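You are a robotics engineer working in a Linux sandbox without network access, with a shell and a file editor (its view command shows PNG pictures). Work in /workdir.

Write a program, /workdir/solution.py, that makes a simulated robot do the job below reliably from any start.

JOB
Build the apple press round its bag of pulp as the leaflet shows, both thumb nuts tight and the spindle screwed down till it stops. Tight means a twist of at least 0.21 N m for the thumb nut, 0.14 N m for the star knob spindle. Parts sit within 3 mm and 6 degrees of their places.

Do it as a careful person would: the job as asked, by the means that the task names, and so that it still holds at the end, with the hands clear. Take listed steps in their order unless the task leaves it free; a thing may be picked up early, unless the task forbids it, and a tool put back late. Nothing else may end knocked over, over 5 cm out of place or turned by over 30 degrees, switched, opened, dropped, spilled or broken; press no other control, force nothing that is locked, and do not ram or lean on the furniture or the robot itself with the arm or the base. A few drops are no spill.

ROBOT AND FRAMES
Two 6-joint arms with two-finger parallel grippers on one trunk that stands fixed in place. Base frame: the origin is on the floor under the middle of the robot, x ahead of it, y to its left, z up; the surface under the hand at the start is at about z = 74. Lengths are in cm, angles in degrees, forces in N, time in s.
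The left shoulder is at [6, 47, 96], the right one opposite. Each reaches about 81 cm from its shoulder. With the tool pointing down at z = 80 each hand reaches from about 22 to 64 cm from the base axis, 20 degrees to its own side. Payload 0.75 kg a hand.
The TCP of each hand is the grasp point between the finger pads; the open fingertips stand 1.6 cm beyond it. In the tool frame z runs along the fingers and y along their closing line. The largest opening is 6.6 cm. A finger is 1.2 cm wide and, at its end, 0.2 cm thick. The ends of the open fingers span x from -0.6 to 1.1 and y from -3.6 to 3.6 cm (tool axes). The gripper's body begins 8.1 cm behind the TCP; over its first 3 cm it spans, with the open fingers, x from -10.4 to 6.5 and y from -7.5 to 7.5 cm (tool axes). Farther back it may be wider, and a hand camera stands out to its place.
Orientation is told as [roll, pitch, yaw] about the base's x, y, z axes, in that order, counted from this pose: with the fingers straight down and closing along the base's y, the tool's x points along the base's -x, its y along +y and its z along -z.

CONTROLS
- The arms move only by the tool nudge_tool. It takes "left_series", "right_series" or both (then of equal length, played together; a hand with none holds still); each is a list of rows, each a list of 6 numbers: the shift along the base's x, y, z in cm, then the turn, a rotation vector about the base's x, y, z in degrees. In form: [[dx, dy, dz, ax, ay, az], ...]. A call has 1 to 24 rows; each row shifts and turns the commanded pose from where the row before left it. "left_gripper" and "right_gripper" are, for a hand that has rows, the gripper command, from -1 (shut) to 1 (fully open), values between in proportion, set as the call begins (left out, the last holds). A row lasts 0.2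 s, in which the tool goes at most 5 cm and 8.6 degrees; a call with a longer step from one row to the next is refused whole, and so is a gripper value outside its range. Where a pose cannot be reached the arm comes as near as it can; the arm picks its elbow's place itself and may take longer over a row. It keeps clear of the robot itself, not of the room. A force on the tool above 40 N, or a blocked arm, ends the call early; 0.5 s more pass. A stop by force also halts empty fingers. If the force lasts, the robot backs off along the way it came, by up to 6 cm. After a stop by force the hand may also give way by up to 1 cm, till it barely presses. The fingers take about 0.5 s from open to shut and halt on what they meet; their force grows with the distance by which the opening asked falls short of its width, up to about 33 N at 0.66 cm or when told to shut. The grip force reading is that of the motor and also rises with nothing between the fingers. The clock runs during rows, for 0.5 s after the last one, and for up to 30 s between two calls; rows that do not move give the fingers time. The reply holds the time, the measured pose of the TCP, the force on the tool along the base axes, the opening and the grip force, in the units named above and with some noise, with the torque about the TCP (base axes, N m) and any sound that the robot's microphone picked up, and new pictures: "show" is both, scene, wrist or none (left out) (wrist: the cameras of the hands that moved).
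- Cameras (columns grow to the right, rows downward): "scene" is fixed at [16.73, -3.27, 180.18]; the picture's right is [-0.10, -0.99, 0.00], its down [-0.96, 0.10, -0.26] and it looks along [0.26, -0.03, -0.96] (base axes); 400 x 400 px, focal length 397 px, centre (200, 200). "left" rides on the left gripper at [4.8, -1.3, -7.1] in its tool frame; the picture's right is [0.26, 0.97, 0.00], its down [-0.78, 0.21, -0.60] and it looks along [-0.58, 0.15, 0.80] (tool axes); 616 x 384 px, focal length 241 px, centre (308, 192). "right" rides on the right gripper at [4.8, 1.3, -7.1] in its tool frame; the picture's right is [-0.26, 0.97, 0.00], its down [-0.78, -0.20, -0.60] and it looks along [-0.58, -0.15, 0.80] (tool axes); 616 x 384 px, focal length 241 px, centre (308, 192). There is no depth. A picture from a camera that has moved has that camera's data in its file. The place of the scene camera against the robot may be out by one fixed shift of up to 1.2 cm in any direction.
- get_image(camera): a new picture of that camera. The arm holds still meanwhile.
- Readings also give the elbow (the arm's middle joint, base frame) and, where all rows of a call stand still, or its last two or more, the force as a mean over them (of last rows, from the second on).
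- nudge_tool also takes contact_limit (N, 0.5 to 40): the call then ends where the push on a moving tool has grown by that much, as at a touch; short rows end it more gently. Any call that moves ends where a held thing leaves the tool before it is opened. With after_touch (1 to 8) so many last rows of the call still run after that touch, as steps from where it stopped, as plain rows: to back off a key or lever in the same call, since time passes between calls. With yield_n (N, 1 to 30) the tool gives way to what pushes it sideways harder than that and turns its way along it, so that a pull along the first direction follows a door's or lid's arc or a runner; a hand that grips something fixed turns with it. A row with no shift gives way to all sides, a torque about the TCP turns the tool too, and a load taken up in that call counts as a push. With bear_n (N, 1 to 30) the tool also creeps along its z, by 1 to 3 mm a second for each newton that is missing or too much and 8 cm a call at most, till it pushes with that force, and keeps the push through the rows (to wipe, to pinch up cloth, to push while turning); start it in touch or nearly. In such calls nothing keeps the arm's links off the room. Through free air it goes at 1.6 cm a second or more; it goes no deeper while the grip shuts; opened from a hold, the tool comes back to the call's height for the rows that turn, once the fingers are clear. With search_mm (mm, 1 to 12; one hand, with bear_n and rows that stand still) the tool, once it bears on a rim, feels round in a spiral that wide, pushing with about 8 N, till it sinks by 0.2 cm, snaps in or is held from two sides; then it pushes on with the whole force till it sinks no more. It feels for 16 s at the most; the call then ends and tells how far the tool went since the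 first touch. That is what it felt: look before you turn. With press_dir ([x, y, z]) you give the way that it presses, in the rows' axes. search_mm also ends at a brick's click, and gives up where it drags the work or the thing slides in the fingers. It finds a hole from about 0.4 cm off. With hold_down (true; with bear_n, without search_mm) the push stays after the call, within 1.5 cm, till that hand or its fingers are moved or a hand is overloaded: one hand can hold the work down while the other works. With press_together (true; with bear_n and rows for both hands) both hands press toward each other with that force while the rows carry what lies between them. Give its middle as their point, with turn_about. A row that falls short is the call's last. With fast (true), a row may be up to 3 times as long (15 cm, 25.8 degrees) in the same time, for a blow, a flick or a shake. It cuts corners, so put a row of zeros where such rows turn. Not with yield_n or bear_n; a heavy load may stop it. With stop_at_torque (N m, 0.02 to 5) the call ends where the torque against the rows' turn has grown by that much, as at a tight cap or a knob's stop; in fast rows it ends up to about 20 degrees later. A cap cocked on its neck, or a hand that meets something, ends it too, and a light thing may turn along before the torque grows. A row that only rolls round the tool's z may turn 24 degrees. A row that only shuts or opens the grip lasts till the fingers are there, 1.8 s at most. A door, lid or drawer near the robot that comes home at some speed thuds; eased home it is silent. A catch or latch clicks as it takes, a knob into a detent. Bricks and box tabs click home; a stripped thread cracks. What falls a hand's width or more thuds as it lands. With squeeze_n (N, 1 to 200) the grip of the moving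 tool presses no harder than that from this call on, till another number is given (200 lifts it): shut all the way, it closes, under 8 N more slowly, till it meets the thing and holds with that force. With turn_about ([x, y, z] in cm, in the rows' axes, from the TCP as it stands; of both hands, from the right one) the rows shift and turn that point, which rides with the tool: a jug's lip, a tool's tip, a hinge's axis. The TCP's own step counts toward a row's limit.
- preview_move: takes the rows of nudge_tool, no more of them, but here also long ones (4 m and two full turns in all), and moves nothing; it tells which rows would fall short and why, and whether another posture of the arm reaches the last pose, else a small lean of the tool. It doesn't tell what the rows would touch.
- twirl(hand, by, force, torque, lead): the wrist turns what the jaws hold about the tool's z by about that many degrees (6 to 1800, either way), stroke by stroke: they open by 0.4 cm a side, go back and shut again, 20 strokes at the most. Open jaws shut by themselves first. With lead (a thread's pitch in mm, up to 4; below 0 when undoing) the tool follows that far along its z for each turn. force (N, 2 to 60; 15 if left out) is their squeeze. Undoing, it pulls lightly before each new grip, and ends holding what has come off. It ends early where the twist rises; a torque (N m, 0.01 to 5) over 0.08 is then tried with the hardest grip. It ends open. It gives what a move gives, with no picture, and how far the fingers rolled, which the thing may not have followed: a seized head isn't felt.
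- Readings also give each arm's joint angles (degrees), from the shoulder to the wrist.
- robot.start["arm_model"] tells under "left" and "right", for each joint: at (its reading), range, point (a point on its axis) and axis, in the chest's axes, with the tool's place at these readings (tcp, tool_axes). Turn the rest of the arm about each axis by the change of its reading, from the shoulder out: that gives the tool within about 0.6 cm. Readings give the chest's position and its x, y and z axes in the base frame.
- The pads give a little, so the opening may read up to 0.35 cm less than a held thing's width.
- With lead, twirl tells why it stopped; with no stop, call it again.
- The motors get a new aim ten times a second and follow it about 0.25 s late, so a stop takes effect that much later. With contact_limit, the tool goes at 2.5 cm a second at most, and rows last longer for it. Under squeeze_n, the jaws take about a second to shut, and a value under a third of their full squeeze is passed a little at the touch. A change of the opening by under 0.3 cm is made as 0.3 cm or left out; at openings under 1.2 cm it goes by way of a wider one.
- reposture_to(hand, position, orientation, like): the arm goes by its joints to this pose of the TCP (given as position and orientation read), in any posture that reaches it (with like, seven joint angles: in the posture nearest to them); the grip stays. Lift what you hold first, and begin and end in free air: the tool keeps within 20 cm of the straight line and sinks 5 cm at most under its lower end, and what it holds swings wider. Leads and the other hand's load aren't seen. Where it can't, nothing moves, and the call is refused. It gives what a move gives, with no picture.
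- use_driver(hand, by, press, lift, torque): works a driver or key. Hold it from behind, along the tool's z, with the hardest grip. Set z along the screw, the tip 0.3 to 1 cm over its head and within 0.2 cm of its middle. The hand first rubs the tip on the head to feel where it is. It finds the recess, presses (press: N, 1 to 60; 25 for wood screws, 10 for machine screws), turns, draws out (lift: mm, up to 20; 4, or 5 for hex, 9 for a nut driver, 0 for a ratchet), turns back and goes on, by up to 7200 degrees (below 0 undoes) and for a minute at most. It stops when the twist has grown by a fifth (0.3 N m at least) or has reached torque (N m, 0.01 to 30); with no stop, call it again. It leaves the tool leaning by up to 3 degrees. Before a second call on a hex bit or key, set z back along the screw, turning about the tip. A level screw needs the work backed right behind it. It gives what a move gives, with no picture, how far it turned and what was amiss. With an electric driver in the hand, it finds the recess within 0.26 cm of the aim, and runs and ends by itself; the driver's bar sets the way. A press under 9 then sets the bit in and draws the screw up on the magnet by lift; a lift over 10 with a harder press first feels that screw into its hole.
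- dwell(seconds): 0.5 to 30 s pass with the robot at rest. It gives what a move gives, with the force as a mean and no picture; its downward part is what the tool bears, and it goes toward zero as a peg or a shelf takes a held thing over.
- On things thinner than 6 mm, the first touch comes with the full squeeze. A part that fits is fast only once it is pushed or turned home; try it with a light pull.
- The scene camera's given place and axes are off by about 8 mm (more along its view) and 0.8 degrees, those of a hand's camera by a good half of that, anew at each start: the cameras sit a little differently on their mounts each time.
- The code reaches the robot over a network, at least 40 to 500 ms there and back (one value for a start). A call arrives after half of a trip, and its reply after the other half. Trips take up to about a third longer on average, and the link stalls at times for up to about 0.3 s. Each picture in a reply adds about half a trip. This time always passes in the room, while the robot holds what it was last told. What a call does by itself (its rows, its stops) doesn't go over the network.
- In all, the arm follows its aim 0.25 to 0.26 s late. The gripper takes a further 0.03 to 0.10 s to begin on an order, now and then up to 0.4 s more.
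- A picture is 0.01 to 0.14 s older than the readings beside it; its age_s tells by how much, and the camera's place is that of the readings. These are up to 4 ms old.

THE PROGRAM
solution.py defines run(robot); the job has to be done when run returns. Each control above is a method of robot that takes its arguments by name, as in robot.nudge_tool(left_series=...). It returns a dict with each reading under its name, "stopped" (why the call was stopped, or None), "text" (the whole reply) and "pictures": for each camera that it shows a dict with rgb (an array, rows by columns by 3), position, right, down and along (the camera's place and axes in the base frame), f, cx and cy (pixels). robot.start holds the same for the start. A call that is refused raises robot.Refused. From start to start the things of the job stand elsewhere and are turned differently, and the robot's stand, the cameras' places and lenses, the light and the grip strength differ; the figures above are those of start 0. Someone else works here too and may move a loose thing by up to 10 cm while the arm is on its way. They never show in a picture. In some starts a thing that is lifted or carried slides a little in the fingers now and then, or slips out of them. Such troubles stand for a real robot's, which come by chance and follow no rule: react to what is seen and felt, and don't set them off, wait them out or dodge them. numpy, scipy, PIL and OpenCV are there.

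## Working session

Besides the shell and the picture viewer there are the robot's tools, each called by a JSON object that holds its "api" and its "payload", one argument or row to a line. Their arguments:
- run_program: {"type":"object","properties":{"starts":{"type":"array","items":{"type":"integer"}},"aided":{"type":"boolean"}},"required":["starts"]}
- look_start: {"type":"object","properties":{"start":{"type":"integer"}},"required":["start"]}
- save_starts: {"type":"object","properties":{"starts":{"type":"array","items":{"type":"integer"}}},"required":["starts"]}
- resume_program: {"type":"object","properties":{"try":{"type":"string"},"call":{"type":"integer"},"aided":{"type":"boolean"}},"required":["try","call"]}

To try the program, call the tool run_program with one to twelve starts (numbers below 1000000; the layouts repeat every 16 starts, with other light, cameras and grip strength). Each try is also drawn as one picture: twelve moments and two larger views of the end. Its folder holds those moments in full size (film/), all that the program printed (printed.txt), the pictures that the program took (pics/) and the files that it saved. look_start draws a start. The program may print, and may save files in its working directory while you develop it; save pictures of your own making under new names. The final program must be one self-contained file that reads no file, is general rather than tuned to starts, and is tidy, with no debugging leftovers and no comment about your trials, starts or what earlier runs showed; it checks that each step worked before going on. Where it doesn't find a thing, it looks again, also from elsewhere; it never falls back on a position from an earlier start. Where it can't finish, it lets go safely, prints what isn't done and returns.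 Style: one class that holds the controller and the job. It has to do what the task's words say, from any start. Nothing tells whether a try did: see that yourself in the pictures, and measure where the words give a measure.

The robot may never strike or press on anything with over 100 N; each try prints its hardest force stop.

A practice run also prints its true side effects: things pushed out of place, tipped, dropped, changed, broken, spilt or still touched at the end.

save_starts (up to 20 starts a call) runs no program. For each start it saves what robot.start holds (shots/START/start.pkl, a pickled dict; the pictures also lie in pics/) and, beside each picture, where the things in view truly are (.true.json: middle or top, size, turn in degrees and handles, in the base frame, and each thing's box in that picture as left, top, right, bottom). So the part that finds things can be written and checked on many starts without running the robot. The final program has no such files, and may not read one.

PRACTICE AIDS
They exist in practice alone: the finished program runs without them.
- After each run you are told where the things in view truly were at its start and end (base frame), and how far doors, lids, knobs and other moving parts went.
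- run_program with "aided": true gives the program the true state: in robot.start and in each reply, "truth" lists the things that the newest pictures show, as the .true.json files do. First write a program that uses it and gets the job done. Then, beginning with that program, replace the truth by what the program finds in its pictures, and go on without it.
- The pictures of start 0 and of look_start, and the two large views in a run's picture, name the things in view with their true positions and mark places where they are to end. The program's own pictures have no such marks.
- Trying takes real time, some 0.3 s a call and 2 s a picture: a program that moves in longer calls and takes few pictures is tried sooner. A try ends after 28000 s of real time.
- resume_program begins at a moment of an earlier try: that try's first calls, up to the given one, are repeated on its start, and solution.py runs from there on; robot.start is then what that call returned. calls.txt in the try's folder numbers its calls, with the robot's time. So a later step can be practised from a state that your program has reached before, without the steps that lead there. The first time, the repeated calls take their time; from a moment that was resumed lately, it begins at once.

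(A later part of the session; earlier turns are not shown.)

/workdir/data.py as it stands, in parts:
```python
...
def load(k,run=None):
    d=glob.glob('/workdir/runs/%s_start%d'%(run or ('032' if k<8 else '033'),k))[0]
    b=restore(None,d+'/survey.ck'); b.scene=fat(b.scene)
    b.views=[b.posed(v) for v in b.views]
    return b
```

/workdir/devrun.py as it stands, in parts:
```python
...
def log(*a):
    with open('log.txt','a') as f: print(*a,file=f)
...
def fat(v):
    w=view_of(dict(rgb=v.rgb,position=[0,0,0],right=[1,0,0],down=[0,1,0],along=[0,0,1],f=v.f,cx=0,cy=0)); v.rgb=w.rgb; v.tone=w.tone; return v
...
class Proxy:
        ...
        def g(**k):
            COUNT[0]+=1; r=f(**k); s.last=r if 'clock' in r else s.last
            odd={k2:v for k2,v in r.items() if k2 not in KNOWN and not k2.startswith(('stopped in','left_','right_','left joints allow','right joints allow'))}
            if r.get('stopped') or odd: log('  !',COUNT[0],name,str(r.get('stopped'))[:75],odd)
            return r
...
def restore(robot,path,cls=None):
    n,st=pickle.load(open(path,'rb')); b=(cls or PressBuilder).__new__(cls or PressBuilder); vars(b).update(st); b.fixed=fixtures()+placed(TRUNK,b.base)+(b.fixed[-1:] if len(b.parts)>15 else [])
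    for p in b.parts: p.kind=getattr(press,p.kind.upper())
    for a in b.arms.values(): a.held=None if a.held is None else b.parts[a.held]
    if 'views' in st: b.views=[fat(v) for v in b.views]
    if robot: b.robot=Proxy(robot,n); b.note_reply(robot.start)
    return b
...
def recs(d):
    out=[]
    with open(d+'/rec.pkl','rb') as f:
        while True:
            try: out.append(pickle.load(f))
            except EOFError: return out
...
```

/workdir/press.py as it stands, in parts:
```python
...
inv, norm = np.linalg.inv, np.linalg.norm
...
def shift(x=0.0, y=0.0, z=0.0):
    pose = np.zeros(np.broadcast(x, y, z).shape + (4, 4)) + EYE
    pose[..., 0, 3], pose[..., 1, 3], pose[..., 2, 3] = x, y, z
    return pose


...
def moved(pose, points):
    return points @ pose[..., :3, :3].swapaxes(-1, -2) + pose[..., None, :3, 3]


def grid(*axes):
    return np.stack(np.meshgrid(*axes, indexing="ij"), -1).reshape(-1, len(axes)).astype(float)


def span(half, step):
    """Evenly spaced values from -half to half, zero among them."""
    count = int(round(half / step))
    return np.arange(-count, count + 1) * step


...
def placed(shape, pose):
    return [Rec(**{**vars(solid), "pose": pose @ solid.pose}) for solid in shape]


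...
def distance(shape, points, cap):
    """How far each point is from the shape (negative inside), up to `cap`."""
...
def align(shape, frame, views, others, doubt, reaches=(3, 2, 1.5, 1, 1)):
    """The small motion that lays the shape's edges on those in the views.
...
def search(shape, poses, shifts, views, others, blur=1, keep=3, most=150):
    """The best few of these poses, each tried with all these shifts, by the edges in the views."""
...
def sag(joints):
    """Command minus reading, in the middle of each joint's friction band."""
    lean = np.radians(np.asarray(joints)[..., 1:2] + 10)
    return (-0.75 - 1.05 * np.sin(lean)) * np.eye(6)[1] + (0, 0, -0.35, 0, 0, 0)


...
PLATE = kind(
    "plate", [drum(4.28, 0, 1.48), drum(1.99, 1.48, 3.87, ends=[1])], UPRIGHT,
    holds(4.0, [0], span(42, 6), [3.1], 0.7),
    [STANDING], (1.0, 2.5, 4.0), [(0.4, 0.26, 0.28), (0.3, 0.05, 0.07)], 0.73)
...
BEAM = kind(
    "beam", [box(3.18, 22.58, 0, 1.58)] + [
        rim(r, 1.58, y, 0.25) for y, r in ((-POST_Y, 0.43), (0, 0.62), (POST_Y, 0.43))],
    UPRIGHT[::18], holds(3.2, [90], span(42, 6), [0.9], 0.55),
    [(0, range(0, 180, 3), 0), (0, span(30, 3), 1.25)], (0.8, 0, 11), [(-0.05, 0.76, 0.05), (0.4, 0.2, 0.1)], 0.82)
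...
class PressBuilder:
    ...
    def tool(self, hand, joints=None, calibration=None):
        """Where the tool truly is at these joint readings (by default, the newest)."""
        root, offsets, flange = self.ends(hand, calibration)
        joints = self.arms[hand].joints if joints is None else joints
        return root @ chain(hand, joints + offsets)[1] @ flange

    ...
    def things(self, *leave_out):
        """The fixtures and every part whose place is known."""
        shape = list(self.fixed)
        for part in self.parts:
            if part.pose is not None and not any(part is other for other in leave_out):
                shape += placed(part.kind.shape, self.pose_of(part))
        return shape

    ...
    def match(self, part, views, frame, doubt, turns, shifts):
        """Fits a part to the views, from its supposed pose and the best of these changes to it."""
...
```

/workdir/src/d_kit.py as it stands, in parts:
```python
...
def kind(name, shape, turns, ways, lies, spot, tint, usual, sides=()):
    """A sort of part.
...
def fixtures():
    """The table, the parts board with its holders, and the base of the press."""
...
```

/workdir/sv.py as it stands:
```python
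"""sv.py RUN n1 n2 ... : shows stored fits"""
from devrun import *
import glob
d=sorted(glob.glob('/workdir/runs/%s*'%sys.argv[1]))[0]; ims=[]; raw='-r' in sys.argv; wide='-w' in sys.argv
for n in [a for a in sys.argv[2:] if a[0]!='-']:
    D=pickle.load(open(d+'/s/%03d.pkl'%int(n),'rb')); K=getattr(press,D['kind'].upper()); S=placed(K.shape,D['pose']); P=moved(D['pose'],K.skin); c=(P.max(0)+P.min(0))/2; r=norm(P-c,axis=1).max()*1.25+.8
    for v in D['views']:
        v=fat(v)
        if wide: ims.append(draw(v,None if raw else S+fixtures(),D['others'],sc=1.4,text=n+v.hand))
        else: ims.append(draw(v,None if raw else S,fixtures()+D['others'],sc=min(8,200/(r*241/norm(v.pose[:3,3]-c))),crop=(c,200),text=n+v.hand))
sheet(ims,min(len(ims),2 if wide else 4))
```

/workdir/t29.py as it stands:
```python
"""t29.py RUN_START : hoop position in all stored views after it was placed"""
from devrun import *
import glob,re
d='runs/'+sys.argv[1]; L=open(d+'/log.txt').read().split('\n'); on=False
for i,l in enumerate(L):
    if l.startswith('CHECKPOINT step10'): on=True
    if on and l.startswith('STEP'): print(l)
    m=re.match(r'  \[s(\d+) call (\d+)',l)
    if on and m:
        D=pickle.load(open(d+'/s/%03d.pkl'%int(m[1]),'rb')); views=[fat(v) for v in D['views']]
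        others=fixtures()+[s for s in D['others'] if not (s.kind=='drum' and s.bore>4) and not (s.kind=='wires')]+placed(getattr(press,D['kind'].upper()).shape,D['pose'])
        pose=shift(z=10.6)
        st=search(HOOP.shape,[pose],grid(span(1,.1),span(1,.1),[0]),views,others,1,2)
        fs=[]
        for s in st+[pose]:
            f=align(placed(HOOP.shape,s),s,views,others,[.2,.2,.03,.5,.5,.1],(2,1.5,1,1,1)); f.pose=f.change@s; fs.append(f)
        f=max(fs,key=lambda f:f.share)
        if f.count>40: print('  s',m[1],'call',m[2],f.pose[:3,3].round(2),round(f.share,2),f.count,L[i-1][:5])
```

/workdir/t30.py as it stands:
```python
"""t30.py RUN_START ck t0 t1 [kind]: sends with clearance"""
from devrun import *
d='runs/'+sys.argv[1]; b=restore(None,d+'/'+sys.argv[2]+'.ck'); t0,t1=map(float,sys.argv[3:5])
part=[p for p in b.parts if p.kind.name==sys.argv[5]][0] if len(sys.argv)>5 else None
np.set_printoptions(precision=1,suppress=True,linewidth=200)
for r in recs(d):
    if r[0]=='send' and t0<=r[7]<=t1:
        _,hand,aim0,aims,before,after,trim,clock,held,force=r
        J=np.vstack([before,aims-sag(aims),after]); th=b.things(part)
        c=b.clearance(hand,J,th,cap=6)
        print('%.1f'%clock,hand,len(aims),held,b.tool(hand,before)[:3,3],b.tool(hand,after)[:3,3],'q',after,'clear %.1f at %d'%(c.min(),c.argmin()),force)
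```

```bash
cd /workdir; export OMP_NUM_THREADS=1 OPENBLAS_NUM_THREADS=1; cat > t31.py <<'E'
"""t31.py RUN_START : plate position in all stored views after it was placed"""
from devrun import *
import glob,re
d='runs/'+sys.argv[1]; L=open(d+'/log.txt').read().split('\n'); on=False
for i,l in enumerate(L):
    if l.startswith('CHECKPOINT step12'): on=True
    if on and l.startswith('STEP'): print(l)
    m=re.match(r'  \[s(\d+) call (\d+)',l)
    if on and m:
        D=pickle.load(open(d+'/s/%03d.pkl'%int(m[1]),'rb')); views=[fat(v) for v in D['views']]
        others=fixtures()+[s for s in D['others'] if not (s.kind=='drum' and s.radii[0] in (4.28,1.99))]+placed(getattr(press,D['kind'].upper()).shape,D['pose'])
        pose=shift(z=9.3)
        st=search(PLATE.shape,[pose],grid(span(1,.1),span(1,.1),[0]),views,others,1,2)
        fs=[]
        for s in st+[pose]:
            f=align(placed(PLATE.shape,s),s,views,others,[.2,.2,.1,2,2,.1],(2,1.5,1,1,1)); f.pose=f.change@s; fs.append(f)
        f=max(fs,key=lambda f:f.share)
        if f.count>25: print('  s',m[1],'call',m[2],(f.pose@PLATE.middle)[:3,3].round(2),f.pose[:2,2].round(2),round(f.share,2),f.count,L[i-1][:5])
E
python t31.py 040_start45; ./lf 040 45 "STEP 11" 22 150; python t29.py 040_start45 | head -30
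```

```text
STEP 13 sleeve
  s 101 call 888 [-0.27  0.03 11.25] [-0.01  0.01] 0.82 64 grip 
  s 102 call 895 [-0.28  0.13 11.16] [-0.01  0.01] 0.81 60 grip 
  s 103 call 899 [-0.28  0.12 11.21] [-0.01  0.01] 0.83 62 part 
STEP 14 sleeve
  s 105 call 921 [-0.22 -0.15 11.19] [-0.01  0.  ] 0.77 89 grip 
  s 107 call 932 [-0.16 -0.12 11.19] [0. 0.] 0.7 41 part 
STEP 15 beam
  s 109 call 958 [-0.19 -0.14 11.16] [-0.02 -0.  ] 0.81 50 grip 
  s 110 call 966 [-0.2  -0.16 11.16] [-0.01 -0.  ] 0.8 60 grip 
  s 111 call 969 [-0.22 -0.16 11.17] [-0.01 -0.  ] 0.83 56 grip 
  s 112 call 973 [-0.23 -0.17 11.17] [-0.01  0.  ] 0.84 75 part 
STEP 16 nut
  s 114 call 993 [-0.21 -0.1  11.21] [-0.   -0.02] 0.76 30 grip 
  s 115 call 1000 [-0.25  0.17 11.26] [-0.02  0.01] 0.8 35 grip 
  s 116 call 1004 [-0.39  0.29 11.33] [-0.   -0.01] 0.72 34 part 
  s 117 call 1015 [-0.27  0.13 11.22] [-0.01  0.01] 0.79 38 part 
  s 126 call 1207 [-0.26  0.25 11.24] [-0.01  0.01] 0.81 40 part 
STEP 17 nut
  s 128 call 1229 [-0.17 -0.08 11.23] [-0.01 -0.  ] 0.76 33 grip 
  s 129 call 1237 [-0.17 -0.14 11.24] [-0.02 -0.  ] 0.76 33 grip 
  s 130 call 1241 [-0.18 -0.14 11.24] [-0.01  0.  ] 0.72 34 part 
  s 138 call 1394 [-0.63 -0.19 11.26] [-0.01  0.01] 0.74 31 part 
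STEP 18 spindle
  s 147 call 1532 [-0.62 -0.03 11.17] [-0. -0.] 0.74 34 part 
  s 148 call 1551 [-0.56 -0.13 11.2 ] [-0.02 -0.  ] 0.77 52 part 
STEP 11 bag
MOVE bag right w2.35 h8.17 t24 cost 1.6 drop 0.00 [ -9.7 -44.1  -0.1]->[0.  0.  3.5]
part [ 1.    0.12  0.    0.18 -0.17  0.  ] 0.13 84
TROUBLE the bag isn't where it was
identify bag True True w 1.17 s 0.77 c 0.80 143 2 [-16.   -46.16   3.96] [-0.  0.  1.]
MOVE bag right w2.35 h8.17 t24 cost 1.7 drop 0.00 [-16.  -46.2  -0.1]->[0.  0.  3.5]
part [-0.02  0.    0.01 -0.04  0.06 -0.  ] 0.66 81
at [-0.01  0.03 -0.06] [-0.01  0.03 -0.06] shut 2.28 2.35 [ 0.   -0.07 -0.  ]
lift [0.11 0.01 0.02] 2.28 [-0.9 -0.5 -7. ]
watch 2.1491177125295553 0 [  4.04 -22.76  -9.97] 0.013249710761245969
grip [ 0.03 -0.01 -0.05 -0.08 -0.03  0.57] 0.55 136
enter [0. 0. 0.] [0. 0. 0.] [ 0.02 -0.03 -0.24] [1.8 0.7 0.1]
grip [ 0.01  0.01  0.03 -0.14 -0.87  0.06] 0.6 69
grip [-0.01 -0.    0.01 -0.03 -0.69  0.01] 0.62 59
seat [-0.21 -0.08 -0.03] [-8.4 -6.7  0. ]
part [-0.23 -0.22 -0.04 -0.13 -0.34  0.  ] 0.65 97
MOVE bag right w2.35 h8.17 t24 cost 1.4 drop 0.00 [-0.2 -0.2  3.5]->[0.  0.  3.5]
part [ 0.08  0.06  0.    0.19 -0.49  0.  ] 0.62 54
at [ 0.21  0.06 -0.07] [-0.14 -0.11 -0.16] shut 2.32 2.35 [0.12 0.09 0.12]
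lift [0.28 0.09 1.14] 2.32 [ 0.5  0.6 -7.3]
watch 2.6494335330952654 0 [  3.89 -22.56  -9.82] 0.3382022120371581
grip [-0.08 -0.02 -0.1  -0.62 -4.14  0.14] 0.52 136
STEP 11 bag
  s 86 call 769 [-0.16  0.   10.58] 0.82 187 grip 
  s 87 call 777 [-0.17  0.   10.59] 0.72 266 grip 
  s 88 call 784 [-0.17 -0.01 10.58] 0.71 257 grip 
  s 89 call 788 [-0.17 -0.02 10.57] 0.75 322 part 
  s 90 call 792 [-0.18  0.02 10.57] 0.67 141 part 
  s 91 call 809 [-0.14 -0.01 10.58] 0.79 190 grip 
  s 92 call 817 [-0.17  0.   10.57] 0.74 260 grip 
  s 93 call 824 [-0.17 -0.   10.57] 0.71 255 grip 
  s 94 call 828 [-0.16 -0.01 10.57] 0.77 316 part 
STEP 12 plate
  s 96 call 848 [-0.12 -0.06 10.57] 0.8 216 grip 
  s 97 call 855 [-0.17 -0.06 10.58] 0.72 281 grip 
  s 98 call 862 [-0.15 -0.05 10.58] 0.73 294 grip 
  s 99 call 866 [-0.12 -0.01 10.59] 0.78 351 part 
STEP 13 sleeve
  s 101 call 888 [-0.16  0.05 10.6 ] 0.79 129 grip 
  s 102 call 895 [-0.08  0.01 10.54] 0.74 136 grip 
  s 103 call 899 [-0.08  0.02 10.55] 0.77 176 part 
STEP 14 sleeve
  s 105 call 921 [-0.14 -0.02 10.57] 0.82 161 grip 
  s 106 call 928 [-0.13 -0.   10.57] 0.72 91 grip 
  s 107 call 932 [-0.11 -0.02 10.59] 0.77 119 part 
STEP 15 beam
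  s 109 call 958 [-0.15  0.01 10.56] 0.85 155 grip 
  s 110 call 966 [-0.13 -0.02 10.55] 0.81 153 grip 
  s 111 call 969 [-0.12 -0.01 10.55] 0.82 144 grip 
  s 112 call 973 [-0.14 -0.03 10.56] 0.86 163 part 
STEP 16 nut
  s 114 call 993 [-0.14  0.06 10.59] 0.73 45 grip 
```

```bash
cd /workdir; export OMP_NUM_THREADS=1 OPENBLAS_NUM_THREADS=1; cat > t32.py <<'E'
from devrun import *
d='runs/040_start37'; b=restore(None,d+'/step14.ck')
part=[p for p in b.parts if p.kind.name=='beam'][0]
np.set_printoptions(precision=1,suppress=True,linewidth=200)
D=pickle.load(open(d+'/s/101.pkl','rb')); grip=inv(D['tools']['right'])@D['pose']; load=moved(grip,BEAM.skin)
for r in recs(d):
    if r[0]=='send' and 1680<=r[7]<=1688 and r[1]=='right':
        _,hand,aim0,aims,before,after,trim,clock,held,force=r
        J=np.vstack([before,aims-sag(aims),after]); th=b.things(part)
        for j in J:
            P=moved(b.tool(hand,j),load); g=distance(th,P,6); k=g.argmin(); print(b.tool(hand,j)[:3,3],'%.1f'%g[k],P[k])
        print()
E
python t32.py; python sv.py 040_start37 100 101 -w
```

```text
[ 10.2 -26.9   3.9] 0.1 [  8.6 -33.1   2.2]
[ 10.7 -27.    5.2] 0.8 [  9.1 -36.2   3.5]
[ 10.7 -27.    6.6] 1.8 [  9.1 -35.8   5. ]
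[ 10.6 -27.    8.1] 3.1 [  9.1 -35.8   6.4]
[ 10.6 -27.    8.6] 3.6 [  9.1 -35.8   7. ]
[  9.8 -27.1   6.7] 1.6 [  8.3 -35.9   5.1]

[  9.8 -27.1   6.7] 1.6 [  8.3 -35.9   5.1]
[ 10.2 -26.7   7.6] 2.6 [  8.8 -35.9   6. ]
[ 10.2 -26.    8. ] 3.0 [  8.7 -35.7   6.4]
[ 10.1 -25.    8.6] 3.7 [  8.7 -35.6   7.1]
[ 10.  -23.6   9.5] 4.8 [  8.6 -34.2   8. ]
[  9.8 -21.9  10.7] 6.0 [11.3 -9.8  8.9]
[  9.5 -19.9  12. ] 4.7 [ 7.8 -7.9 11.8]
[  9.  -17.7  13.4] 2.8 [ 7.3 -5.7 12. ]
[  8.3 -15.3  15. ] 1.4 [ 6.6 -3.4 13.2]
[  7.5 -13.   16.6] 2.5 [ 5.8 -1.  14.9]
[  6.5 -10.7  18.2] 4.1 [ 4.9  1.3 16.5]
[ 5.5 -8.5 19.8] 3.5 [ 3.9 -9.7 18.2]
[ 4.3 -6.5 21.3] 2.7 [ 2.8 -9.9 19.7]
[ 3.2 -4.7 22.7] 2.9 [ 1.6 -9.9 21. ]
[ 2.2 -3.2 23.8] 3.7 [ 0.6 -9.8 22.1]
[ 1.3 -2.1 24.8] 4.6 [  0.1 -10.4  23. ]
[ 0.6 -1.2 25.5] 5.3 [ -0.2 -10.4  23.6]
[ 0.2 -0.7 25.9] 5.6 [ -0.2 -10.3  24. ]
[ 0.  -0.6 26. ] 5.8 [  0.  -10.2  24.2]
[ 0.3 -0.9 24.3] 4.2 [ 0.3  9.8 22.6]

[ 0.3 -0.9 24.3] 4.2 [ 0.3  9.8 22.6]
[ 0.3 -0.9 24.4] 4.3 [  0.3 -10.1  22.7]
[ 0.3 -0.8 23.6] 3.4 [  0.3 -10.   21.8]
[ 0.2 -0.8 22.6] 2.4 [  0.2 -10.   20.8]
[ 0.1 -0.8 21.9] 1.6 [  0.1 -10.   20. ]
[ 0.1 -0.8 21.6] 1.3 [  0.1 -10.   19.7]
[ 0.1 -0.9 20.1] -0.0 [ 0.1  9.8 18.4]
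```

```bash
cd /workdir; export OMP_NUM_THREADS=1 OPENBLAS_NUM_THREADS=1; ./lf 040 45 "STEP 17" 62 150 | grep -v "^part"; grep -n "s13[0-9] \|s14[0-9] " runs/040_start45/log.txt | tr '\n' ' '; python t29.py 040_start45 | tail -22
```

```text
STEP 17 nut
MOVE nut right w2.90 h2.21 t24 cost 1.5 drop 0.00 [-13.8  14.6   0.9]->[ 0.  -9.8 17.6]
at [-0.    0.07  0.  ] [-0.    0.07  0.  ] shut 2.85 2.9 [0.03 0.02 0.02]
lift [0.15 0.06 0.47] 2.85 [ 4.2  7.4 -3.6]
watch 3.600121363486675 171 [  2.17 -20.18  -5.4 ] -0.13630395494526124
grip [-0.1  -0.03 -0.05 -0.39  2.08  0.17] 0.74 124
enter [0. 0. 0.] [0. 0. 0.] [-0.17 -0.07 -0.3 ] [3.1 1.8 2.3]
grip [-0.02 -0.01  0.01  0.39  0.38 -0.19] 0.75 125
seat [ 0.1  -0.    0.15] [3.3 2.7 2.7]
ARC right 126 66 18.00000000035271
Z 0 [ 0.16 -9.71 17.71] True
stroke 0+126 w 2.89 2.88 [0.11 0.16 0.15] False None
stroke 0+126 w 2.91 2.91 [ 0.19  0.16 -0.04] False None
stroke 0+126 w 2.85 2.71 [-0.08  0.17 -0.11] False None
Z 3 [ 0.15 -9.77 17.47] True
stroke 0+126 w 2.73 2.71 [0.07 0.14 0.03] False None
stroke 0+126 w 2.71 2.71 [ 0.07  0.14 -0.08] False None
stroke 0+126 w 2.81 2.70 [0.03 0.13 0.06] False None
Z 6 [ 0.14 -9.77 17.32] True
stroke 0+126 w 2.78 2.70 [-0.04  0.13 -0.  ] False None
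stroke 0+126 w 2.80 2.71 [-0.01  0.15 -0.02] False None
stroke 0+125 w 2.70 2.70 [-0.08  0.15 -0.12] False None
Z 9 [ 0.12 -9.79 17.16] True
stroke 0+126 w 2.70 2.70 [ 0.02  0.09 -0.11] False None
stroke 0+126 w 2.81 2.70 [-0.09  0.12 -0.06] False None
stroke 0+126 w 2.79 2.71 [ 0.06  0.1  -0.15] False None
Z 12 [ 0.11 -9.8  17.02] True
stroke 0+125 w 2.81 2.70 [-0.1   0.1   0.27] False None
stroke 0+126 w 2.82 2.70 [-0.08  0.12  0.1 ] False None
stroke 0+126 w 2.80 2.70 [-0.09  0.1  -0.03] False None
Z 15 [ 0.09 -9.81 16.87] True
stroke 0+126 w 2.82 2.70 [-0.2   0.12  0.04] False None
  ! 1369 nudge_tool stopped in row 9 (right hand): the torque grew by the amount asked; the com {}
stroke 0+50 w 2.83 2.80 [ 0.04 -0.05  0.16] False True
  ! 1378 nudge_tool stopped in row 4 (right hand): the torque grew by the amount asked; the com {}
stroke 2+3 w 2.76 2.77 [ 0.12  0.03 -0.18] True True
Z 18 [ 0.06 -9.82 16.94] True
  ! 1385 nudge_tool stopped in row 4 (right hand): the torque grew by the amount asked; the com {}
stroke 2+4 w 2.71 2.72 [0.09 0.01 0.1 ] True True
watch 2.891281355287278 211 [  6.9  -17.76  -8.84] 0.09929728790352349
TIGHT [ 0.04 -9.77 16.88] True
CHECKPOINT step17 1394 cpu 147 clock 2247.7
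STEP 18 spindle
MOVE spindle right w4.90 h7.09 t78 cost 5.0 drop 0.00 [ -2.8 -42.1   2.2]->[ 0.   0.  14.8]
at [-0.13  0.   -0.31] [-0.03 -0.04 -0.12] shut 4.76 4.9 [0.02 0.04 0.14]
lift [-0.28 -0.02 -0.27] 4.51 [ 6.   0.2 -2.7]
watch 4.762851626541145 126 [ -1.53 -20.24  -5.4 ] 0.41666497911950234
grip [-0.22  0.2   0.64 -0.01  0.57  0.01] 0.57 178
enter [0. 0. 0.] [0. 0. 0.] [-0.02 -0.03  0.01] [1.4 1.5 1.3]
grip [ 0.05 -0.06  0.08  0.24 -0.4   0.5 ] 0.56 151
seat [0.03 0.09 0.04] [2.  1.7 2.1]
751:  [s130 call 1241] 755:  [s131 call 1252] 762:  [s132 call 1273] 769:  [s133 call 1295] 776:  [s134 call 1315] 783:  [s135 call 1339] 790:  [s136 call 1357] 799:  [s137 call 1380] 807:  [s138 call 1394] 814:  [s139 call 1398] 821:  [s140 call 1418] 826:  [s141 call 1426] 831:  [s142 call 1430] 835:  [s143 call 1442] 842:  [s144 call 1465] 849:  [s145 call 1485] 856:  [s146 call 1510] 864:  [s147 call 1532] 874:  [s148 call 1551]   s 117 call 1015 [-0.11  0.06 10.57] 0.76 68 part 
  s 118 call 1034 [-0.05 -0.02 10.6 ] 0.79 131 part 
  s 119 call 1055 [-0.02 -0.04 10.6 ] 0.79 131 part 
  s 120 call 1075 [-0.01 -0.03 10.6 ] 0.77 132 part 
  s 121 call 1095 [-0.   -0.03 10.6 ] 0.8 131 part 
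  s 122 call 1116 [-0.02 -0.04 10.58] 0.8 130 part 
  s 123 call 1141 [ 0.02 -0.03 10.58] 0.78 130 part 
  s 124 call 1161 [-0.   -0.04 10.57] 0.8 129 part 
  s 125 call 1181 [-0.02 -0.   10.58] 0.8 129 part 
  s 126 call 1207 [ 0.03  0.04 10.56] 0.74 103 part 
STEP 17 nut
  s 128 call 1229 [ 0.01  0.02 10.59] 0.74 100 grip 
  s 129 call 1237 [ 0.03 -0.   10.59] 0.73 105 grip 
  s 130 call 1241 [ 0.03 -0.   10.59] 0.76 112 part 
  s 131 call 1252 [ 0.03  0.09 10.59] 0.83 103 part 
  s 137 call 1380 [-0.21 -0.04 10.59] 0.71 95 part 
  s 138 call 1394 [-0.23 -0.07 10.58] 0.79 139 part 
STEP 18 spindle
  s 140 call 1418 [-0.18  0.02 10.6 ] 0.58 49 grip 
  s 141 call 1426 [-0.2  -0.01 10.6 ] 0.6 49 grip 
  s 142 call 1430 [-0.19  0.04 10.6 ] 0.6 48 part 
  s 148 call 1551 [-0.28 -0.06 10.55] 0.72 121 part 
```

```bash
cd /workdir; export OMP_NUM_THREADS=1 OPENBLAS_NUM_THREADS=1; python sv.py 040_start45 131 132 133 134 135 136 137 -w -r; python t30.py 040_start45 step16 1990 2250 | awk '{print}' | cut -c1-170 | tail -70
```

```text
1993.5 right 21 False [ 0.3 -9.8 19.9] [ 0.1 -9.6 19.9] q [ 38.   32.   68.5 -17.3  64.9  46.8] clear 0.9 at 21 [-0.5 -2.1 -0.2]
1999.1 right 21 False [-0.1 -9.8 19.8] [-0.  -9.9 20. ] q [ 27.3  44.   46.8  13.5  89.2 -93.6] clear 0.8 at 21 [-10.5  -6.   -1.8]
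2006.3 right 21 False [ 0.3 -9.8 19.8] [-0.2 -9.6 19.7] q [ 38.1  31.9  68.9 -17.2  65.2  46.7] clear 0.8 at 21 [-3.1 -4.2 -0.4]
2012.3 right 21 False [-0.3 -9.9 19.7] [  0.1 -10.   19.8] q [ 27.2  44.3  46.6  13.4  89.3 -93.5] clear 0.6 at 21 [-10.6  -4.8  -1.7]
2014.0 right 1 False [  0.2 -10.   19.7] [  0.1 -10.   19.7] q [ 27.2  44.6  46.3  13.4  89.4 -93.6] clear 1.1 at 0 [2.9 1.6 0.3]
2014.8 right 1 False [  0.1 -10.   19.7] [ 0.1 -9.9 19.7] q [ 27.3  44.5  46.4  13.4  89.2 -93.5] clear 1.1 at 0 [1.2 0.7 0.5]
2021.5 right 21 False [ 0.3 -9.9 19.8] [-0.  -9.7 19.7] q [ 38.1  31.7  69.3 -17.5  64.3  47.1] clear 0.7 at 21 [ 0.2 -2.7  0.2]
2027.3 right 21 False [-0.2 -9.7 19.7] [ -0.  -10.   19.8] q [ 27.2  44.   47.1  13.7  89.  -93.6] clear 0.6 at 21 [-10.9  -4.8  -1.9]
2028.9 right 1 False [  0.  -10.   19.9] [  0.1 -10.   19.8] q [ 27.2  43.9  47.3  13.6  88.4 -93.6] clear 0.4 at 1 [1.9 1.  2.6]
2029.7 right 1 False [  0.1 -10.   19.8] [  0.1 -10.   19.8] q [ 27.2  44.   47.1  13.5  88.7 -93.6] clear 0.5 at 1 [-3.9 -2.4 -0.6]
2030.7 right 1 False [  0.1 -10.   19.8] [-0.1 -9.9 19.7] q [ 27.2  44.3  46.9  13.9  89.2 -93.7] clear 0.4 at 1 [-8.3 -4.3 -1. ]
2037.3 right 21 False [ 0.3 -9.8 19.6] [-0.  -9.6 19.6] q [ 38.1  32.1  69.  -17.4  64.7  46.8] clear 0.4 at 21 [-3.8 -3.7  0.1]
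2043.3 right 21 False [-0.2 -9.7 19.5] [ -0.1 -10.   19.5] q [ 27.3  44.2  47.3  13.5  89.  -93.6] clear 0.3 at 21 [-11.8  -5.1  -2. ]
2045.0 right 1 False [ -0.  -10.   19.5] [ 0.1 -9.9 19.7] q [ 27.3  44.3  46.8  13.6  88.9 -93.6] clear 0.9 at 0 [ 0.8  1.5 -1. ]
2052.8 right 21 False [ 0.2 -9.8 19.7] [-0.1 -9.7 19.7] q [ 38.1  31.9  69.1 -17.3  64.7  46.9] clear 0.6 at 21 [-2.8 -4.1 -0.9]
2059.1 right 21 False [-0.3 -9.9 19.6] [ -0.  -10.   19.6] q [ 27.3  44.2  47.1  13.5  88.9 -93.8] clear 0.5 at 21 [-12.   -5.4  -2. ]
2060.7 right 1 False [  0.1 -10.   19.5] [  0.  -10.   19.6] q [ 27.2  44.3  47.   13.5  88.9 -93.8] clear 0.9 at 0 [-5.1 -3.6 -2.6]
2068.9 right 21 False [ 0.3 -9.9 19.6] [-0.1 -9.7 19.5] q [ 38.1  32.   69.1 -17.2  64.9  46.9] clear 0.6 at 21 [-5.2 -4.4 -0.3]
2074.8 right 21 False [-0.2 -9.8 19.6] [  0.  -10.   19.7] q [ 27.2  44.   47.4  13.6  88.6 -93.9] clear 0.5 at 21 [-11.   -5.5  -2. ]
2076.4 right 1 False [  0.1 -10.   19.6] [  0.1 -10.   19.6] q [ 27.2  44.1  47.2  13.4  88.7 -94. ] clear 0.5 at 1 [-11.2  -5.9  -1.8]
2077.2 right 1 False [  0.1 -10.   19.6] [  0.1 -10.   19.6] q [ 27.2  44.3  47.   13.4  88.8 -94. ] clear 0.4 at 1 [-11.2  -6.3  -1.5]
2078.0 right 1 False [  0.1 -10.   19.6] [-0.  -9.9 19.5] q [ 27.2  44.4  47.   13.8  89.  -94. ] clear 0.2 at 1 [-0.2 -1.3  1.2]
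2084.8 right 21 False [ 0.2 -9.8 19.5] [-0.1 -9.6 19.5] q [ 38.1  32.   69.2 -17.4  64.6  47.2] clear 0.4 at 21 [-4.  -4.4 -2.5]
2090.6 right 21 False [-0.2 -9.7 19.4] [-0.  -9.9 19.5] q [ 27.3  43.9  47.9  13.6  88.2 -93.8] clear 0.3 at 21 [-10.5  -5.7  -3.1]
2097.3 right 21 False [  0.3 -10.   19.4] [-0.2 -9.6 19.3] q [ 38.2  31.9  69.7 -17.6  64.2  46.8] clear 0.4 at 21 [-3.2 -3.1 -1.5]
2103.3 right 21 False [-0.4 -9.8 19.3] [ -0.  -10.   19.5] q [ 27.3  44.1  47.5  13.5  88.7 -93.4] clear 0.3 at 21 [-10.2  -5.1  -2.3]
2105.0 right 1 False [  0.  -10.   19.6] [  0.2 -10.   19.5] q [ 27.2  44.2  47.3  13.3  88.4 -93.5] clear 0.2 at 1 [3.1 2.  1.4]
2105.8 right 1 False [  0.2 -10.   19.5] [-0.  -9.9 19.4] q [ 27.2  44.2  47.7  13.7  88.4 -93.7] clear 0.0 at 1 [3.7 2.5 2.1]
2113.5 right 21 False [ 0.2 -9.9 19.3] [-0.1 -9.7 19.3] q [ 37.9  32.2  69.3 -17.1  64.5  46.6] clear 0.2 at 21 [-1.6 -3.1 -1.5]
2119.3 right 21 False [-0.2 -9.8 19.3] [ -0.1 -10.   19.3] q [ 27.3  44.4  47.3  13.6  89.  -93.5] clear 0.1 at 9 [-10.5  -5.7  -2.4]
2121.0 right 1 False [ -0.1 -10.   19.4] [-0.1 -9.9 19.3] q [ 27.3  44.5  47.3  13.6  88.8 -93.5] clear 0.7 at 2 [-4.6 -2.  -2.8]
2121.8 right 1 False [-0.1 -9.9 19.3] [ 0.1 -9.9 19.3] q [ 27.3  44.5  47.2  13.6  88.4 -93.6] clear 0.7 at 0 [ 2.4  0.7 -0.5]
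2130.0 right 21 False [ 0.2 -9.8 19.3] [-0.2 -9.7 19.3] q [ 38.1  32.   69.5 -17.3  64.4  47.2] clear 0.3 at 21 [-4.2 -4.6  0.4]
2136.0 right 21 False [-0.2 -9.7 19.3] [  0.  -10.   19.5] q [ 27.2  44.4  47.1  13.5  89.  -93.7] clear 0.3 at 21 [-10.3  -6.3  -2. ]
2137.6 right 1 False [  0.1 -10.   19.3] [  0.  -10.   19.3] q [ 27.2  44.4  47.3  13.4  88.7 -93.8] clear 0.7 at 1 [-5.4 -2.3 -2.8]
2138.4 right 1 False [  0.  -10.   19.3] [ 0.2 -9.9 19.3] q [ 27.3  44.5  47.2  13.5  88.3 -93.8] clear 0.7 at 2 [8.6 6.3 2.2]
2139.2 right 1 False [ 0.2 -9.9 19.3] [ -0.1 -10.   19.1] q [ 27.2  44.4  47.8  13.6  88.6 -93.8] clear 0.5 at 2 [-0.1  0.2 -1.4]
2140.1 right 1 False [ -0.1 -10.   19.1] [-0.  -9.9 19.1] q [ 27.3  44.3  47.9  13.8  88.1 -93.8] clear 0.5 at 0 [ 1.3  1.  -0.8]
2145.9 right 21 False [ 0.2 -9.8 19.2] [-0.  -9.7 19.2] q [ 37.9  32.2  69.4 -17.1  64.2  47.1] clear 0.4 at 21 [-1.9 -3.3 -0.7]
2152.0 right 21 False [-0.2 -9.9 19.1] [ 0.  -9.9 19.6] q [ 27.3  44.2  47.3  13.7  88.5 -93.7] clear 0.3 at 21 [-10.9  -5.4  -2.6]
2161.4 right 21 False [ 0.2 -9.9 19.6] [-0.2 -9.7 19.5] q [ 38.2  31.8  69.6 -17.5  64.4  46.9] clear 0.2 at 21 [-5.5 -4.4  0.9]
2167.2 right 21 False [-0.2 -9.7 19.5] [  0.  -10.   19.4] q [ 27.2  44.1  47.7  13.5  88.3 -93.5] clear 0.1 at 21 [-10.2  -5.4  -1.7]
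2168.9 right 1 False [  0.  -10.   19.4] [ 0.1 -9.9 19.3] q [ 27.3  44.2  47.6  13.4  88.2 -93.5] clear -0.0 at 1 [2.  0.1 1.5]
2174.7 right 21 False [ 0.2 -9.9 19.3] [-0.2 -9.7 19.3] q [ 38.   32.2  69.3 -17.1  64.7  47. ] clear 0.1 at 21 [-5.9 -6.  -0.7]
2180.6 right 21 False [-0.1 -9.6 19.3] [ -0.  -10.   19.3] q [ 27.3  44.1  47.9  13.6  88.3 -94. ] clear 0.0 at 21 [-10.7  -6.3  -1.8]
2182.2 right 1 False [ -0.  -10.   19.2] [  0.  -10.   19.2] q [ 27.3  44.1  48.2  13.5  87.8 -94.1] clear 0.1 at 1 [-7.9 -2.5 -1.1]
2190.0 right 21 False [ 0.2 -9.9 19.2] [-0.2 -9.7 19.1] q [ 38.   32.3  69.3 -17.   64.7  46.9] clear 0.1 at 21 [-7.6 -6.6  0.4]
2196.1 right 21 False [-0.2 -9.7 19.2] [  0.  -10.   19.3] q [ 27.2  44.4  47.5  13.7  88.4 -93.8] clear 0.0 at 21 [-11.4  -4.6  -2.7]
2203.3 right 21 False [ 0.2 -9.9 19.2] [-0.3 -9.7 19.1] q [ 38.2  32.   69.9 -17.4  64.2  47.3] clear 0.1 at 21 [-8.  -6.1 -1.3]
2209.1 right 21 False [-0.2 -9.8 19.2] [  0.  -10.1  19.3] q [ 27.2  44.3  47.6  13.4  88.6 -93.8] clear 0.0 at 21 [-11.4  -5.3  -1.6]
2210.8 right 1 False [  0.1 -10.1  19.3] [ -0.1 -10.   19. ] q [ 27.2  44.4  47.9  13.6  88.3 -93.8] clear -0.3 at 1 [-6.3 -3.7  0. ]
2211.7 right 1 False [ -0.1 -10.   19. ] [ 0.2 -9.9 19. ] q [ 27.2  44.6  47.6  13.6  87.8 -93.8] clear 0.4 at 2 [ 2.8  1.9 -0.9]
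2212.5 right 1 False [ 0.2 -9.9 19. ] [ 0.  -9.9 19.2] q [ 27.2  44.5  47.3  13.7  88.7 -93.9] clear 0.4 at 0 [-5.6 -2.6 -3.3]
2219.4 right 8 False [-0.  -9.9 19.3] [ 0.  -9.9 18.9] q [ 27.3  44.4  48.2  13.5  87.5 -92.4] clear 0.0 at 8 [-11.8  -5.9  -1.7]
2221.1 right 1 False [ 0.1 -9.9 18.8] [ -0.1 -10.   18.9] q [ 27.3  44.5  48.1  13.5  88.2 -92.4] clear 0.2 at 0 [-0.8  0.1 -3.4]
2221.9 right 1 False [ -0.1 -10.   18.9] [ 0.2 -9.8 19.5] q [ 27.3  43.8  48.2  13.6  87.1 -92.4] clear 0.3 at 0 [12.8  6.4  0.7]
2222.7 right 1 False [ 0.2 -9.8 19.5] [-0.1 -9.9 19.2] q [ 27.3  43.8  48.8  13.7  87.5 -92.5] clear -0.3 at 1 [2.  0.7 2.2]
2223.5 right 1 False [-0.1 -9.9 19.2] [-0.  -9.9 18.9] q [ 27.3  44.   48.9  13.7  87.1 -92.4] clear -0.0 at 1 [-8.1 -4.3 -1.6]
2228.9 right 1 False [  0.  -10.   18.9] [-0.  -9.9 19. ] q [ 27.3  44.   48.6  13.6  87.5 -92.3] clear 0.1 at 1 [-10.2  -4.7  -1.5]
2230.6 right 1 False [ 0.  -9.9 18.9] [ 0.  -9.9 19.2] q [ 27.3  44.   48.3  13.4  87.7 -92.3] clear 0.3 at 0 [ 1.8  0.9 -2.4]
2237.8 right 10 False [ 0.1 -9.9 19.2] [-0.2 -9.9 19.2] q [ 31.1  30.1  73.    4.   59.8 -26.8] clear 0.6 at 11 [9.3 5.6 0.1]
2239.4 right 5 False [-0.2 -9.9 19.2] [ -0.6 -10.8  22.6] q [ 30.4  26.6  72.2   4.   63.8 -26.7] clear 0.6 at 0 [ 2.8  2.3 -1.3]
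2246.9 left 31 False [-21.   48.9  34. ] [-2.7  1.  25.6] q [ 46.8  47.8  40.9  20.4  48.5 -32. ] clear 6.0 at 0 [-9.  10.7 -2. ]
```

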